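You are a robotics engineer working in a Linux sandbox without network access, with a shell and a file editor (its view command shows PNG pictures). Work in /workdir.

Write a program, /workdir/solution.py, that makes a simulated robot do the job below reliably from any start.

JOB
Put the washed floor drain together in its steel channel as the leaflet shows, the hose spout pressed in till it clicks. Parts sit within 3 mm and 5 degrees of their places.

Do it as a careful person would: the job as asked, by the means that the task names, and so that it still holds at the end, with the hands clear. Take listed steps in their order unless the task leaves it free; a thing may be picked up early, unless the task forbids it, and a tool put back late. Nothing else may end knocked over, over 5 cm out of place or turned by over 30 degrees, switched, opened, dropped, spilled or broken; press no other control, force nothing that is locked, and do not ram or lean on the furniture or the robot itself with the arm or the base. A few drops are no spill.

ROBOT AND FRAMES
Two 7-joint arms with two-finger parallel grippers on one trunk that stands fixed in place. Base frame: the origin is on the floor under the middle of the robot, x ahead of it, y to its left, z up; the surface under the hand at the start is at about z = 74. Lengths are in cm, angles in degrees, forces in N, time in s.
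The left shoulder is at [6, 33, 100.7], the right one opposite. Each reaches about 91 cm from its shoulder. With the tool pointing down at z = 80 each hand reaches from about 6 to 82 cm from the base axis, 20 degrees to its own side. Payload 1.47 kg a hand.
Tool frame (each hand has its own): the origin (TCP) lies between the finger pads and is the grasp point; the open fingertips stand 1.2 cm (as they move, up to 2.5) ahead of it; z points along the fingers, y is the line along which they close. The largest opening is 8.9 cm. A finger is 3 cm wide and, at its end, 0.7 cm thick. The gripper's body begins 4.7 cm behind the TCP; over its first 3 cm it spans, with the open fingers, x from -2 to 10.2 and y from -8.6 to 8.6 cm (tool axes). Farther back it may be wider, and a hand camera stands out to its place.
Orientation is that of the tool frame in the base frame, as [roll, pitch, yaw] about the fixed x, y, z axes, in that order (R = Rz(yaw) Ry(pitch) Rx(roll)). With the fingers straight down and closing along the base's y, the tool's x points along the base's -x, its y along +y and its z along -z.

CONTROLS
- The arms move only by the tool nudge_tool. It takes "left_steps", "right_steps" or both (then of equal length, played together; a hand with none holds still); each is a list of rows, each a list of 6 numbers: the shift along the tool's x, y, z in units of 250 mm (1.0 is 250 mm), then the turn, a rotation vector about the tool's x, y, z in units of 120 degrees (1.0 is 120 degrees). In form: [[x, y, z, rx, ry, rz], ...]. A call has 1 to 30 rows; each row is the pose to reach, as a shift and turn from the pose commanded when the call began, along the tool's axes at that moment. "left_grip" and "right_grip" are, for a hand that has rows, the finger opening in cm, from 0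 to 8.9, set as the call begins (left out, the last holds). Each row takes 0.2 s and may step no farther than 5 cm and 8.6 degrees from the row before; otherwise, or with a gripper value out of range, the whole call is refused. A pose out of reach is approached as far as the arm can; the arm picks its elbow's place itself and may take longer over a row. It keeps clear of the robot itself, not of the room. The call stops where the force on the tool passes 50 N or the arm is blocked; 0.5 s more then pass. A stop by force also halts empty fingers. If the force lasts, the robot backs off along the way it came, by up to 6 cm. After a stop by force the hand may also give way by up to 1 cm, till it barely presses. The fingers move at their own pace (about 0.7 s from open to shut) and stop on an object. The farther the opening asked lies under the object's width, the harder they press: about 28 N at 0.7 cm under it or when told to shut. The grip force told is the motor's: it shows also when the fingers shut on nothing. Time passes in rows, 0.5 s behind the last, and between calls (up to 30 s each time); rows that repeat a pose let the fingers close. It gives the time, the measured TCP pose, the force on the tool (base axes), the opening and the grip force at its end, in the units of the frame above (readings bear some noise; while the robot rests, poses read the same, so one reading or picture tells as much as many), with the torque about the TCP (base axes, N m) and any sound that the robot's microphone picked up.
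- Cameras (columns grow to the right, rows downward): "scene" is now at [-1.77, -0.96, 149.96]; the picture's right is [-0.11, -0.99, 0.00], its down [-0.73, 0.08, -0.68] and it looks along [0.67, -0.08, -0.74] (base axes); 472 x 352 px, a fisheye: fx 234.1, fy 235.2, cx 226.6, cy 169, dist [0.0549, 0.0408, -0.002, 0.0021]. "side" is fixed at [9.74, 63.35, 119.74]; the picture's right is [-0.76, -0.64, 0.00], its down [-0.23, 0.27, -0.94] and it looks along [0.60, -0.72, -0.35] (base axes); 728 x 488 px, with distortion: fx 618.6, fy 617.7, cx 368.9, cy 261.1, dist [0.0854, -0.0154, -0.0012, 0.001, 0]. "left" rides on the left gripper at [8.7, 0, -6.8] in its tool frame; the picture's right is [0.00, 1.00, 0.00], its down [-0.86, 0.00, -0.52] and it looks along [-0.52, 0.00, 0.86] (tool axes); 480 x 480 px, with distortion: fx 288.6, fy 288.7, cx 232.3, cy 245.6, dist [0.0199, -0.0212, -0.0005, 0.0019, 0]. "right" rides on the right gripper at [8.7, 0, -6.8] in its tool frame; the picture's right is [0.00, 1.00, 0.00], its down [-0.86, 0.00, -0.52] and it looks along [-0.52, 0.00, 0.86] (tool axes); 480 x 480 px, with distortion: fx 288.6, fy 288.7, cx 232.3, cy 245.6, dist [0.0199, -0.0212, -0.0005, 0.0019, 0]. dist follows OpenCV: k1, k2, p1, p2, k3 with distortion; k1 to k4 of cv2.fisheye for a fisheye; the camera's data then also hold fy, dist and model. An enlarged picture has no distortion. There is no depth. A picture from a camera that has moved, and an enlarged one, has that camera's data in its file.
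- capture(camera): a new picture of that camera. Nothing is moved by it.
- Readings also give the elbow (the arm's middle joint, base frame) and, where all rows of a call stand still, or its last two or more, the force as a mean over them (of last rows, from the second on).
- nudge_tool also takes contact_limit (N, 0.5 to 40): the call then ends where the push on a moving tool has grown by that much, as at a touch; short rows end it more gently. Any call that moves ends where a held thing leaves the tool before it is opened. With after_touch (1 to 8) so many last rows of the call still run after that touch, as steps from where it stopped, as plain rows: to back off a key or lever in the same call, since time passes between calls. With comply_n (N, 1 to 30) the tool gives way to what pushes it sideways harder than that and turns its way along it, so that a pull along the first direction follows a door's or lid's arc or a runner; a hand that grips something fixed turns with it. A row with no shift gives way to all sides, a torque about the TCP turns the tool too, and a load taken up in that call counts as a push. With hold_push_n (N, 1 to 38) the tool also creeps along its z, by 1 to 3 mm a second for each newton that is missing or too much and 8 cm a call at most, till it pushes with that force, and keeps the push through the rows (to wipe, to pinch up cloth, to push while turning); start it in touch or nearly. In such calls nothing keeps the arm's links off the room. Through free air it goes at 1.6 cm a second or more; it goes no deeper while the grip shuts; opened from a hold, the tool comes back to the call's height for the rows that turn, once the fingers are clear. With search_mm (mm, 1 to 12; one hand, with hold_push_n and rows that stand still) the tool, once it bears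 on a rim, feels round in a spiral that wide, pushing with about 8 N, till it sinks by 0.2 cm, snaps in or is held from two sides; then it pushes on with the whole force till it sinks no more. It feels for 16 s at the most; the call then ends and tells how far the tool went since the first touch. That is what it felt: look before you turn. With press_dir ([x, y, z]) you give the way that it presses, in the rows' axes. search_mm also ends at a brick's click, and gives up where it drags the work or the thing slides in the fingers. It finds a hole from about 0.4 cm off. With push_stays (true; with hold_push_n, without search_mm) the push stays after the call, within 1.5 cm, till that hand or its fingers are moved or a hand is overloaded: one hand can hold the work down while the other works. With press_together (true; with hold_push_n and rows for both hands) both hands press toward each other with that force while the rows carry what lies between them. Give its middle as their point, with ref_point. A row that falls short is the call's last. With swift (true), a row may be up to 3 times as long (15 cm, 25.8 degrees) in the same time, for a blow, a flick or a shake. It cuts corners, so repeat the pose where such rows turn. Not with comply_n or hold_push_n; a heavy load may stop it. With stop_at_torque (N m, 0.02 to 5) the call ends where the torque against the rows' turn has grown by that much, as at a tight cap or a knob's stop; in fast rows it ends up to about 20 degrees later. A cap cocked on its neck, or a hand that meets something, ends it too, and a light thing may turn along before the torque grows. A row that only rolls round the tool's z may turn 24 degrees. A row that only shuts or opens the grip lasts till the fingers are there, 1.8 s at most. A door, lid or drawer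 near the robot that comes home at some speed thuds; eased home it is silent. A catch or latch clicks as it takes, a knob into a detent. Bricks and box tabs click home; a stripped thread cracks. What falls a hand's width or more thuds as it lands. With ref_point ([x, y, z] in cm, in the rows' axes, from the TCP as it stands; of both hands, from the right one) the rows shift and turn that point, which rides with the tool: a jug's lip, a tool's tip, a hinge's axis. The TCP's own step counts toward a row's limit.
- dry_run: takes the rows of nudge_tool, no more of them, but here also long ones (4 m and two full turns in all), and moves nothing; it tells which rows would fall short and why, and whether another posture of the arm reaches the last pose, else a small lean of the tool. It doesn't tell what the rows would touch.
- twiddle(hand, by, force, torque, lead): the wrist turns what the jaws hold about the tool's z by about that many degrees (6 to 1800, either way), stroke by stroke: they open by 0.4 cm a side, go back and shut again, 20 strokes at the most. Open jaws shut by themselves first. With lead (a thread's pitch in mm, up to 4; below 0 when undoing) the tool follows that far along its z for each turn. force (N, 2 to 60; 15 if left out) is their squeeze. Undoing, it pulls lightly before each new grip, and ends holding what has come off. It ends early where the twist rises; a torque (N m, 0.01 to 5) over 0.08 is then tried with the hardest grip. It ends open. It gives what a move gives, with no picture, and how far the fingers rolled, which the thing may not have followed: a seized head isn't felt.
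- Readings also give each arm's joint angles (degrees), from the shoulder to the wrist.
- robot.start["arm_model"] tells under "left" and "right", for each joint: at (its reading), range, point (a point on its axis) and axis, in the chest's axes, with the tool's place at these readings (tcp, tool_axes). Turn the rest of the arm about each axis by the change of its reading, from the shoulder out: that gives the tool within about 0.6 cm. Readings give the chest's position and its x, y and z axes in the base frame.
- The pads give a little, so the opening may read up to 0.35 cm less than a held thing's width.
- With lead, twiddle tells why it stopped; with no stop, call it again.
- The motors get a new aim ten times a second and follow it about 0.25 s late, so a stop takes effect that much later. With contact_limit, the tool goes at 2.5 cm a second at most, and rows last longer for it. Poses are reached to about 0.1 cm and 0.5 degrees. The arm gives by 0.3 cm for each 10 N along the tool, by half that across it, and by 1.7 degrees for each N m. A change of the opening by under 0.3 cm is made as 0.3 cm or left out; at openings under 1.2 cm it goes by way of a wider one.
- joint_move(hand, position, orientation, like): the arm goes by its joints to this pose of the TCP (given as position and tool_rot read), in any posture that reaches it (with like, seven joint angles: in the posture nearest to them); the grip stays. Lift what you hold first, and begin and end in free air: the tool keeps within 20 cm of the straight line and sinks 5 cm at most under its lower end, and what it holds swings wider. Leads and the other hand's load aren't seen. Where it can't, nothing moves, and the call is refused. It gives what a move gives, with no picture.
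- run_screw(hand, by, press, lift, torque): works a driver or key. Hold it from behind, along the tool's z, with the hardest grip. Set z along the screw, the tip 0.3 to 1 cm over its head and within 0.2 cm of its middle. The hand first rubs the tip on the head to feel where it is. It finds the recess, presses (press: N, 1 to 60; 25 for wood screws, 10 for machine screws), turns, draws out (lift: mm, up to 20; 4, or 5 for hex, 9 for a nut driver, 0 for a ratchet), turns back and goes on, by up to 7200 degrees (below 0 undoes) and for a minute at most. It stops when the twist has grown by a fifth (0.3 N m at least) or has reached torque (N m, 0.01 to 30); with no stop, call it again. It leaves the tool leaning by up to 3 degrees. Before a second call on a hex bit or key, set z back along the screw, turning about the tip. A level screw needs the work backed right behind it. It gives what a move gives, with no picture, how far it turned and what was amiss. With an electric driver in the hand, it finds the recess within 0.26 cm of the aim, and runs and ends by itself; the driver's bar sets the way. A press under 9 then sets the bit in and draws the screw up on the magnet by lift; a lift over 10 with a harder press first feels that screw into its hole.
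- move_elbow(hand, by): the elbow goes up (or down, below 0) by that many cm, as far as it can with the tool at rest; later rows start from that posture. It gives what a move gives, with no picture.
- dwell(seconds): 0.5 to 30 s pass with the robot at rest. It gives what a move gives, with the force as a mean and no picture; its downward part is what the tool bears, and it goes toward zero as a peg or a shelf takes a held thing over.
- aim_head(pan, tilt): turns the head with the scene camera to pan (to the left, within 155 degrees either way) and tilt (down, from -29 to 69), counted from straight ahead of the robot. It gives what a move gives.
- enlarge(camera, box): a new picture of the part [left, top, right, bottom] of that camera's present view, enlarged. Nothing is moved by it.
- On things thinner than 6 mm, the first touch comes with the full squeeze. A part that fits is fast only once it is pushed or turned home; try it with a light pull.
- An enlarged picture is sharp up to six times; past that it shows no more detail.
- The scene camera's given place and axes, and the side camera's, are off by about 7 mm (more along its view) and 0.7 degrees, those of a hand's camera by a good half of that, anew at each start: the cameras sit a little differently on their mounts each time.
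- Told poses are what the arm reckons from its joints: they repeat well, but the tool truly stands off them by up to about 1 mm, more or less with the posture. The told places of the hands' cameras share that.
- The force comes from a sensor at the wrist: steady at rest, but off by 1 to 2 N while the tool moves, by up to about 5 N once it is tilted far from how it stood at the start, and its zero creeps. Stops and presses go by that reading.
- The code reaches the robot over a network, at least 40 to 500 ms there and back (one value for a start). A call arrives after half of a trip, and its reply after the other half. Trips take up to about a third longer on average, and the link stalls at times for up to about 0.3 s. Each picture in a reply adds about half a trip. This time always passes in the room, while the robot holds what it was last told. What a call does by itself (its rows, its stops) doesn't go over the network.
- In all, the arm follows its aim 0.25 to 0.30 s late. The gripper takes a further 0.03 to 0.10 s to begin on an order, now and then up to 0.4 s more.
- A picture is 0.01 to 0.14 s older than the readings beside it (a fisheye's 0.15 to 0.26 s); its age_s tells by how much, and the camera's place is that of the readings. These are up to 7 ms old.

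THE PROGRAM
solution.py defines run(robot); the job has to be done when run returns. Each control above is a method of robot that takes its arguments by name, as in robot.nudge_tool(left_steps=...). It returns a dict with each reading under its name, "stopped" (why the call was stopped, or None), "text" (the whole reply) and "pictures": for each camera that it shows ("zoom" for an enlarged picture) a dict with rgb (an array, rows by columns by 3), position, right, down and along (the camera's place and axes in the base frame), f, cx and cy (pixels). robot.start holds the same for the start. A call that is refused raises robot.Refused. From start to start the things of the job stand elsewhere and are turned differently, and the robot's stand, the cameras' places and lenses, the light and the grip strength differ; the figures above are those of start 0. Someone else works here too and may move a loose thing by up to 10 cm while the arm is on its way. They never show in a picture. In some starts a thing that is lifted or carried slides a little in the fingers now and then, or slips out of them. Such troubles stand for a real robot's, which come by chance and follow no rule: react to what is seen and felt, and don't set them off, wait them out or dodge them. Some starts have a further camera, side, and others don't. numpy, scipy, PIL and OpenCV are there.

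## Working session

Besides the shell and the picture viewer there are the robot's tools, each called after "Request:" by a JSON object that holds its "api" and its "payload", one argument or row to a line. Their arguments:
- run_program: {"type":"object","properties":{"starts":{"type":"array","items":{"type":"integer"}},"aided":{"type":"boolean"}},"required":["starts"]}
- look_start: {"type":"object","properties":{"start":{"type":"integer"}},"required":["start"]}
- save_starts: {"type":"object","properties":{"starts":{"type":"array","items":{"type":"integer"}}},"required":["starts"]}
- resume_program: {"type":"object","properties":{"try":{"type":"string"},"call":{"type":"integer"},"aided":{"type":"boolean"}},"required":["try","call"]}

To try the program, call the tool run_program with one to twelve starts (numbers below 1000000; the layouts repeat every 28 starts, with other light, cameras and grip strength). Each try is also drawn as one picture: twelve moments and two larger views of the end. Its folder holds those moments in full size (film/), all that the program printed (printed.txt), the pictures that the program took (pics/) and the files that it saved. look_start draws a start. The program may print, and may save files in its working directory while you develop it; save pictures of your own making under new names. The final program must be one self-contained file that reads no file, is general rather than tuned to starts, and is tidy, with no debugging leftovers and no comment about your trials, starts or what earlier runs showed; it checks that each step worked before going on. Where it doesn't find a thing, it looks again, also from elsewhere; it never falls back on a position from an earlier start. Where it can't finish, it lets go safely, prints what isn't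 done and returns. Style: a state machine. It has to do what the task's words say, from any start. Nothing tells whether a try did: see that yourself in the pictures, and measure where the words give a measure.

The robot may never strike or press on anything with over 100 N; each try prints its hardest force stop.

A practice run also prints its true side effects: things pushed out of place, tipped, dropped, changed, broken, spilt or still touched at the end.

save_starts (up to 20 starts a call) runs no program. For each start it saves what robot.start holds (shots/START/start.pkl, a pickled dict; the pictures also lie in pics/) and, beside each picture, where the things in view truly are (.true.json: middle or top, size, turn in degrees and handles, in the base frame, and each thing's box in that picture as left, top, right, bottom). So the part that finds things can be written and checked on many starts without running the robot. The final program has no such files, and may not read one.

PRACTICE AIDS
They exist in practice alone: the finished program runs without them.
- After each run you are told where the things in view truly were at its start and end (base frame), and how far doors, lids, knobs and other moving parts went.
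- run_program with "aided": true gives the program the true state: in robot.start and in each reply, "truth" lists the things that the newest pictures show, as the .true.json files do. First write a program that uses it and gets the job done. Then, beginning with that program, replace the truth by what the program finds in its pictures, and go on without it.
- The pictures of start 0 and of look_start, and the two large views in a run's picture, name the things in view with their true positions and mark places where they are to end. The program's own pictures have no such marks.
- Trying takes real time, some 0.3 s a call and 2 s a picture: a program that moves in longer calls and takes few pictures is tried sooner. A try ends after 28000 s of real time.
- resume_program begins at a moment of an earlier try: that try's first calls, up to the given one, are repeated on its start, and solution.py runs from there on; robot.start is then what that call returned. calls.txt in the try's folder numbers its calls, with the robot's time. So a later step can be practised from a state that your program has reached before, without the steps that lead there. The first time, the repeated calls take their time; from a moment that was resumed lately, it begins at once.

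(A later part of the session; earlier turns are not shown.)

Request:
{"api": "run_program", "payload": {
  "starts": [30,33,35,39,43,46,48,52],
  "aided": true
}}

```text
start 30: the program ran to its end; ended at 1252 s after 519 calls; force stops 0; side effects: none; picture: runs/064_start30/film.png
truly, at the start (base frame, cm): drain channel middle [48.6, 14.0, 79.3], turned -1.0 degrees; drain seal middle [71.3, 13.9, 75.2], turned -170.0 degrees; odour trap middle [54.1, 25.8, 76.7], turned -132.0 degrees; dip tube middle [66.3, 41.4, 76.4], turned -8.0 degrees; hair basket middle [69.5, 28.2, 75.4], turned 172.0 degrees; hair comb middle [76.8, 0.0, 75.1], turned -6.0 degrees; hair comb middle [52.1, -2.5, 75.1], turned 91.0 degrees; drain grate middle [89.3, -9.8, 75.0], turned -90.0 degrees; hose spout middle [55.1, -23.9, 75.8], turned -155.0 degrees
truly, at the end (base frame, cm): drain channel middle [48.5, 14.0, 79.3], turned -1.0 degrees; drain seal middle [48.6, 14.0, 78.9], turned 115.0 degrees; odour trap middle [48.5, 14.0, 78.3], turned -128.0 degrees; dip tube middle [48.6, 14.0, 79.4], turned -13.0 degrees; hair basket middle [48.6, 14.0, 82.4], turned 165.0 degrees; hair comb middle [57.4, 13.9, 82.6], turned 0.0 degrees; hair comb middle [39.7, 14.1, 82.6], turned 179.0 degrees; drain grate middle [48.6, 14.0, 85.0], turned -1.0 degrees; hose spout middle [48.6, 14.0, 87.7], turned -43.0 degrees
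The seal sits within 0.6 mm and 0.1 degrees of its place.
The odour trap sits within 0.2 mm and 0.5 degrees of its place.
The dip tube sits within 0.3 mm and 0.3 degrees of its place.
The hair basket sits within 0.8 mm and 0.5 degrees of its place.
SEAT: the hair comb has slipped out of the fingers
SEAT: the hair comb has slipped out of the fingers
The hair comb sits within 0.9 mm and 0.7 degrees of its place.
SEAT: the hair comb has slipped out of the fingers
The hair comb sits within 0.9 mm and 0.2 degrees of its place.
SEAT: the grate has slipped out of the fingers
The grate sits within 1.1 mm and 0.7 degrees of its place.
SEAT: the hose spout has slipped out of the fingers
The hose spout sits within 0.4 mm and 0.2 degrees of its place.
The drain is put together.
real 1368 s, calls 519, pictures 153

start 33: the program ran to its end; ended at 1933 s after 758 calls; force stops 0; side effects: none; picture: runs/064_start33/film.png
truly, at the start (base frame, cm): drain channel middle [49.5, 11.2, 79.3], turned -67.0 degrees; drain seal middle [69.1, 0.6, 75.2], turned -27.0 degrees; odour trap middle [69.7, 16.6, 76.7], turned -130.0 degrees; dip tube middle [65.8, 40.2, 76.4], turned 77.0 degrees; hair basket middle [75.6, 30.1, 75.4], turned -147.0 degrees; hair comb middle [66.1, -15.2, 75.1], turned 59.0 degrees; hair comb middle [76.2, -37.5, 75.1], turned 24.0 degrees; drain grate middle [88.1, -31.0, 75.0], turned 94.0 degrees; hose spout middle [41.0, -33.3, 75.8], turned -178.0 degrees
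truly, at the end (base frame, cm): drain channel middle [49.5, 11.2, 79.3], turned -67.0 degrees; drain seal middle [49.6, 11.2, 78.9], turned -26.0 degrees; odour trap middle [49.6, 11.2, 78.3], turned -131.0 degrees; dip tube middle [49.6, 11.2, 79.4], turned 82.0 degrees; hair basket middle [49.6, 11.2, 82.4], turned 120.0 degrees; hair comb middle [53.0, 3.1, 82.6], turned -67.0 degrees; hair comb middle [46.2, 19.3, 82.6], turned 113.0 degrees; drain grate middle [49.6, 11.2, 85.0], turned 113.0 degrees; hose spout middle [49.6, 11.2, 87.7], turned 172.0 degrees
The seal sits within 0.7 mm and 0.1 degrees of its place.
The odour trap sits within 1.1 mm and 0.2 degrees of its place.
The dip tube sits within 1.5 mm and 0.3 degrees of its place.
SEAT: the hair basket has slipped out of the fingers
The hair basket sits within 0.9 mm and 0.3 degrees of its place.
SEAT: the hair comb has slipped out of the fingers
SEAT: the hair comb has slipped out of the fingers
The hair comb sits within 0.8 mm and 0.7 degrees of its place.
SEAT: the hair comb has slipped out of the fingers
SEAT: the hair comb has slipped out of the fingers
The hair comb sits within 0.8 mm and 0.7 degrees of its place.
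SEAT: the grate has slipped out of the fingers
SEAT: the grate has slipped out of the fingers
The grate sits within 0.5 mm and 0.3 degrees of its place.
SEAT: the hose spout has slipped out of the fingers
SEAT: the hose spout has slipped out of the fingers
The hose spout sits within 0.4 mm and 0.1 degrees of its place.
The drain is put together.
real 2040 s, calls 758, pictures 232

start 35: the program ran to its end; ended at 1324 s after 533 calls; force stops 0; side effects: none; picture: runs/064_start35/film.png
truly, at the start (base frame, cm): drain channel middle [61.7, 3.9, 79.3], turned -91.0 degrees; drain seal middle [48.9, 9.5, 75.2], turned 105.0 degrees; odour trap middle [73.1, 30.1, 76.7], turned -139.0 degrees; dip tube middle [64.1, 45.8, 76.4], turned 146.0 degrees; hair basket middle [74.3, 20.8, 75.4], turned 82.0 degrees; hair comb middle [53.3, -17.1, 75.1], turned 94.0 degrees; hair comb middle [45.3, -4.6, 75.1], turned -164.0 degrees; drain grate middle [82.9, -29.4, 75.0], turned -86.0 degrees; hose spout middle [56.3, -26.9, 75.8], turned 108.0 degrees
truly, at the end (base frame, cm): drain channel middle [61.7, 3.8, 79.3], turned -91.0 degrees; drain seal middle [61.7, 3.8, 78.9], turned 25.0 degrees; odour trap middle [61.7, 3.9, 78.3], turned -139.0 degrees; dip tube middle [61.7, 3.8, 79.4], turned 152.0 degrees; hair basket middle [61.7, 3.8, 82.4], turned 87.0 degrees; hair comb middle [61.6, -5.0, 82.6], turned 89.0 degrees; hair comb middle [58.0, -1.9, 84.3], turned -45.0 degrees; drain grate middle [82.9, -29.4, 75.0], turned -86.0 degrees; hose spout middle [56.3, -26.9, 75.8], turned 108.0 degrees
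SEAT: the seal does not show in the fingers
The seal sits within 0.7 mm and 0.3 degrees of its place.
The odour trap sits within 0.4 mm and 0.3 degrees of its place.
The dip tube sits within 0.8 mm and 0.2 degrees of its place.
The hair basket sits within 0.6 mm and 0.2 degrees of its place.
SEAT: the hair comb has slipped out of the fingers
The hair comb sits within 0.7 mm and 0.2 degrees of its place.
SEAT: the hair comb has slipped out of the fingers
SEAT: the hair comb has slipped out of the fingers
      ^^^^^^^^^^^^^^^^^^^^^^^^^^^^^^
SystemError: dev abort

real 1416 s, calls 533, pictures 149

start 39: the program ran to its end; ended at 1421 s after 662 calls; force stops 0; side effects: none; picture: runs/064_start39/film.png
truly, at the start (base frame, cm): drain channel middle [58.6, 3.0, 79.3], turned -88.0 degrees; drain seal middle [52.9, 27.5, 75.2], turned 63.0 degrees; odour trap middle [61.8, 36.6, 76.7], turned 26.0 degrees; dip tube middle [73.5, 19.4, 76.4], turned 157.0 degrees; hair basket middle [76.9, -0.2, 75.4], turned 18.0 degrees; hair comb middle [45.0, -0.1, 75.1], turned -24.0 degrees; hair comb middle [52.2, -21.9, 75.1], turned 143.0 degrees; drain grate middle [80.1, -31.0, 75.0], turned -77.0 degrees; hose spout middle [58.8, -43.5, 75.8], turned -60.0 degrees
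truly, at the end (base frame, cm): drain channel middle [58.6, 3.0, 79.3], turned -88.0 degrees; drain seal middle [58.7, 3.0, 78.9], turned 52.0 degrees; odour trap middle [58.7, 2.9, 78.4], turned 29.0 degrees; dip tube middle [58.7, 2.9, 79.4], turned 153.0 degrees; hair basket middle [58.7, 2.9, 82.5], turned -15.0 degrees; hair comb middle [58.2, 11.8, 82.6], turned -88.0 degrees; hair comb middle [59.0, -5.8, 82.6], turned 92.0 degrees; drain grate middle [58.6, 2.9, 85.0], turned -88.0 degrees; hose spout middle [58.6, 2.9, 87.7], turned -87.0 degrees; floor drain leaflet middle [92.2, 16.8, 87.3], turned -88.0 degrees
The seal sits within 0.5 mm and 0.4 degrees of its place.
The odour trap sits within 0.6 mm and 0.5 degrees of its place.
The dip tube sits within 0.9 mm and 0.5 degrees of its place.
The hair basket sits within 1.0 mm and 0.2 degrees of its place.
SEAT: the hair comb has slipped out of the fingers
PICK: the hair comb has slipped out of the fingers
SEAT: the hair comb has slipped out of the fingers
SEAT: the hair comb does not go in
The hair comb sits within 0.8 mm and 0.4 degrees of its place.
The hair comb sits within 0.9 mm and 0.4 degrees of its place.
SEAT: the grate has slipped out of the fingers
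SEAT: the grate has slipped out of the fingers
The grate sits within 1.3 mm and 0.2 degrees of its place.
SEAT: the hose spout has slipped out of the fingers
The hose spout sits within 0.4 mm and 0.2 degrees of its place.
The drain is put together.
real 1595 s, calls 662, pictures 194

start 43: the program ran to its end; ended at 1982 s after 872 calls; force stops 0; side effects: none; picture: runs/064_start43/film.png
truly, at the start (base frame, cm): drain channel middle [43.6, -1.0, 79.3], turned 26.0 degrees; drain seal middle [59.2, 45.6, 75.2], turned -145.0 degrees; odour trap middle [52.0, 34.3, 76.7], turned -45.0 degrees; dip tube middle [67.7, 3.0, 76.4], turned 137.0 degrees; hair basket middle [65.9, 27.2, 75.4], turned 35.0 degrees; hair comb middle [44.8, -18.9, 75.1], turned -83.0 degrees; hair comb middle [44.1, -28.0, 75.1], turned -121.0 degrees; drain grate middle [70.7, -18.9, 75.0], turned -73.0 degrees; hose spout middle [53.2, -43.0, 75.8], turned -146.0 degrees
truly, at the end (base frame, cm): drain channel middle [43.6, -1.1, 79.3], turned 26.0 degrees; drain seal middle [43.7, -1.1, 78.9], turned 167.0 degrees; odour trap middle [43.6, -1.1, 78.3], turned -54.0 degrees; dip tube middle [43.7, -1.1, 79.4], turned 130.0 degrees; hair basket middle [43.7, -1.1, 82.4], turned 34.0 degrees; hair comb middle [51.5, 2.9, 82.6], turned 26.0 degrees; hair comb middle [35.7, -4.9, 82.6], turned 26.0 degrees; drain grate middle [43.6, -1.0, 85.0], turned 26.0 degrees; hose spout middle [43.6, -1.0, 87.7], turned -125.0 degrees
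The seal sits within 0.7 mm and 0.2 degrees of its place.
The odour trap sits within 0.5 mm and 0.2 degrees of its place.
The dip tube sits within 0.5 mm and 0.5 degrees of its place.
The hair basket sits within 1.1 mm and 0.1 degrees of its place.
SEAT: the hair comb has slipped out of the fingers
SEAT: the hair comb has slipped out of the fingers
The hair comb sits within 0.9 mm and 0.5 degrees of its place.
SEAT: the hair comb has slipped out of the fingers
SEAT: the hair comb has slipped out of the fingers
The hair comb sits within 0.6 mm and 0.3 degrees of its place.
SEAT: the grate has slipped out of the fingers
SEAT: the grate has slipped out of the fingers
The grate sits within 0.9 mm and 0.1 degrees of its place.
SEAT: the hose spout has slipped out of the fingers
SEAT: the hose spout has slipped out of the fingers
The hose spout sits within 0.4 mm and 0.1 degrees of its place.
The drain is put together.
real 2046 s, calls 872, pictures 244

start 46: the program ran to its end; ended at 1674 s after 724 calls; force stops 0; side effects: none; picture: runs/064_start46/film.png
truly, at the start (base frame, cm): drain channel middle [50.2, -2.0, 79.3], turned 167.0 degrees; drain seal middle [70.6, 25.0, 75.2], turned -164.0 degrees; odour trap middle [65.8, 38.5, 76.7], turned 174.0 degrees; dip tube middle [55.4, 25.2, 76.4], turned -22.0 degrees; hair basket middle [53.8, 42.8, 75.4], turned 173.0 degrees; hair comb middle [69.9, 8.9, 75.1], turned 1.0 degrees; hair comb middle [54.5, -15.7, 75.1], turned -83.0 degrees; drain grate middle [75.1, -18.3, 75.0], turned -94.0 degrees; hose spout middle [42.4, -23.5, 75.8], turned 123.0 degrees
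truly, at the end (base frame, cm): drain channel middle [50.2, -2.0, 79.3], turned 167.0 degrees; drain seal middle [50.2, -2.0, 78.9], turned 165.0 degrees; odour trap middle [50.2, -2.0, 78.4], turned -164.0 degrees; dip tube middle [50.2, -2.0, 79.4], turned -16.0 degrees; hair basket middle [50.2, -2.0, 82.5], turned 175.0 degrees; hair comb middle [69.9, 8.9, 75.1], turned 1.0 degrees; hair comb middle [41.2, 0.0, 84.1], turned -13.0 degrees; drain grate middle [75.1, -18.3, 75.0], turned -94.0 degrees; hose spout middle [42.4, -23.5, 75.8], turned 123.0 degrees
PICK: the seal has slipped out of the fingers
The seal sits within 0.6 mm and 1.1 degrees of its place.
The odour trap sits within 0.9 mm and 0.6 degrees of its place.
The dip tube sits within 0.9 mm and 0.6 degrees of its place.
The hair basket sits within 0.7 mm and 0.6 degrees of its place.
SEAT: the hair comb has slipped out of the fingers
SEAT: the hair comb has slipped out of the fingers
PLAN: there is no way to take the hair comb
PLAN: there is no way to take the hair comb
PLAN: there is no way to take the hair comb
PLAN: there is no way to take the hair comb
PLAN: there is no way to take the hair comb
PLAN: there is no way to take the hair comb
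PLAN: there is no way to take the hair comb
PLAN: there is no way to take the hair comb
PLAN: there is no way to take the hair comb
PLAN: there is no way to take the hair comb
PLAN: there is no way to take the hair comb
PLAN: there is no way to take the hair comb
PLAN: there is no way to take the hair comb
PLAN: there is no way to take the hair comb
PLAN: there is no way to take the hair comb
PLAN: there is no way to take the hair comb
PLAN: there is no way to take the hair comb
PLAN: there is no way to take the hair comb
PLAN: there is no way to take the hair comb
PLAN: there is no way to take the hair comb
PLAN: there is no way to take the hair comb
PLAN: there is no way to take the hair comb
PLAN: there is no way to take the hair comb
PLAN: there is no way to take the hair comb
PLAN: there is no way to take the hair comb
Not done: hair comb, hair comb, grate, hose spout
real 1784 s, calls 724, pictures 226

start 48: the program ran to its end; ended at 1362 s after 642 calls; force stops 0; side effects: none; picture: runs/064_start48/film.png
truly, at the start (base frame, cm): drain channel middle [50.6, -1.3, 79.3], turned -159.0 degrees; drain seal middle [66.4, 14.5, 75.2], turned 174.0 degrees; odour trap middle [84.6, 30.5, 76.7], turned -173.0 degrees; dip tube middle [78.1, 22.1, 76.4], turned 143.0 degrees; hair basket middle [49.7, 14.7, 75.4], turned 108.0 degrees; hair comb middle [76.1, -43.3, 75.1], turned 113.0 degrees; hair comb middle [59.7, -40.1, 75.1], turned 71.0 degrees; drain grate middle [75.3, -24.1, 75.0], turned 87.0 degrees; hose spout middle [62.3, -33.2, 75.8], turned -113.0 degrees
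truly, at the end (base frame, cm): drain channel middle [50.5, -1.2, 79.3], turned -158.0 degrees; drain seal middle [50.6, -1.2, 78.9], turned 145.0 degrees; odour trap middle [50.6, -1.2, 78.3], turned 107.0 degrees; dip tube middle [50.6, -1.1, 79.4], turned 151.0 degrees; hair basket middle [50.6, -1.1, 82.4], turned 111.0 degrees; hair comb middle [42.4, -4.5, 82.6], turned 22.0 degrees; hair comb middle [58.7, 2.1, 82.6], turned 22.0 degrees; drain grate middle [50.5, -1.2, 85.0], turned -158.0 degrees; hose spout middle [50.5, -1.2, 87.7], turned -68.0 degrees
The seal sits within 0.4 mm and 1.1 degrees of its place.
The odour trap sits within 0.7 mm and 1.2 degrees of its place.
The dip tube sits within 0.6 mm and 0.3 degrees of its place.
The hair basket sits within 0.9 mm and 0.6 degrees of its place.
SEAT: the hair comb has slipped out of the fingers
SEAT: the hair comb has slipped out of the fingers
The hair comb sits within 0.3 mm and 1.2 degrees of its place.
SEAT: the hair comb has slipped out of the fingers
SEAT: the hair comb has slipped out of the fingers
The hair comb sits within 1.0 mm and 0.4 degrees of its place.
SEAT: the grate has slipped out of the fingers
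The grate sits within 1.1 mm and 0.2 degrees of its place.
SEAT: the hose spout has slipped out of the fingers
The hose spout sits within 0.3 mm and 0.1 degrees of its place.
The drain is put together.
real 1553 s, calls 642, pictures 190

start 52: the program ran to its end; ended at 1489 s after 579 calls; force stops 0; side effects: none; picture: runs/064_start52/film.png
truly, at the start (base frame, cm): drain channel middle [62.7, 6.9, 79.3], turned 95.0 degrees; drain seal middle [68.1, 29.5, 75.2], turned 127.0 degrees; odour trap middle [75.3, 45.2, 76.7], turned 115.0 degrees; dip tube middle [43.0, 33.1, 76.4], turned -29.0 degrees; hair basket middle [77.7, 10.6, 75.4], turned -115.0 degrees; hair comb middle [61.5, -21.1, 75.1], turned 10.0 degrees; hair comb middle [63.0, -40.0, 75.1], turned -13.0 degrees; drain grate middle [78.9, -24.5, 75.0], turned -97.0 degrees; hose spout middle [52.6, -33.5, 75.8], turned 144.0 degrees
truly, at the end (base frame, cm): drain channel middle [62.6, 6.9, 79.3], turned 95.0 degrees; drain seal middle [62.7, 6.9, 78.9], turned 119.0 degrees; odour trap middle [62.7, 7.0, 78.4], turned 102.0 degrees; dip tube middle [62.7, 6.9, 79.4], turned -37.0 degrees; hair basket middle [62.8, 7.0, 82.5], turned -108.0 degrees; hair comb middle [61.9, 15.7, 82.6], turned -85.0 degrees; hair comb middle [63.5, -1.9, 82.6], turned -85.0 degrees; drain grate middle [81.1, 2.4, 75.0], turned -89.0 degrees; hose spout middle [52.3, -33.9, 75.8], turned -170.0 degrees; floor drain leaflet middle [99.3, 13.8, 87.3], turned -90.0 degrees
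The seal sits within 0.7 mm and 0.6 degrees of its place.
The odour trap sits within 0.8 mm and 0.7 degrees of its place.
The dip tube sits within 0.8 mm and 0.7 degrees of its place.
The hair basket sits within 0.9 mm and 0.2 degrees of its place.
SEAT: the hair comb has slipped out of the fingers
The hair comb sits within 0.9 mm and 0.3 degrees of its place.
SEAT: the hair comb has slipped out of the fingers
The hair comb sits within 0.7 mm and 0.4 degrees of its place.
PICK: the grate has slipped out of the fingers
SEAT: the grate has slipped out of the fingers
SEAT: the grate has slipped out of the fingers
PICK: the grate is not where it was
      ^^^^^^^^^^^^^^^^^^^^^^^^^^^^^^
SystemError: dev abort

real 1650 s, calls 579, pictures 166
```

```bash
cd /workdir; ls; ls dev dev/src; wc -l dev/src/*; ls runs | tail -20
```

```text
dev
ls_truth.py
pics
runs
shots
solution.py
start0
dev:
b2.py
b27.py
bench.py
build.sh
cams0.pkl
cr.pkl
debug_tail.py
drops.py
drops2.py
drops3.py
e1.py
e2.py
e3.py
e4.py
e5.py
e6.py
e7.py
e8.py
e9.py
edit.py
final_v1.py
final_v2.py
first_only.py
flow.sh
geo0.py
lib0.py
lib1.py
lib2.py
m1.pkl
m1.py
m1b.pkl
m1b.py
m1c.pkl
m1c.py
m2.py
m3.py
m4.py
m5.py
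metro.py
resume.py
s1.py
s2.py
sheet.py
slips.py
src
src_v1
src_v2
src_v3
src_v4
src_v5
src_v6
src_v7
t1.py
t10.py
t11.py
t12.py
t2.py
t3.py
t4.py
t5.py
t6.py
t7.py
t8.py
t9.py

dev/src:
10_geometry.py
20_gripper.py
25_parts.py
30_vision.py
40_planning.py
50_hand.py
60_job.py
   247 dev/src/10_geometry.py
    58 dev/src/20_gripper.py
   213 dev/src/25_parts.py
   304 dev/src/30_vision.py
   266 dev/src/40_planning.py
   225 dev/src/50_hand.py
   918 dev/src/60_job.py
  2231 total
062_start21
062_start26
062_start4
062_start8
063_start0
063_start10
063_start14
063_start17
063_start22
063_start23
063_start25
063_start6
064_start30
064_start33
064_start35
064_start39
064_start43
064_start46
064_start48
064_start52
```

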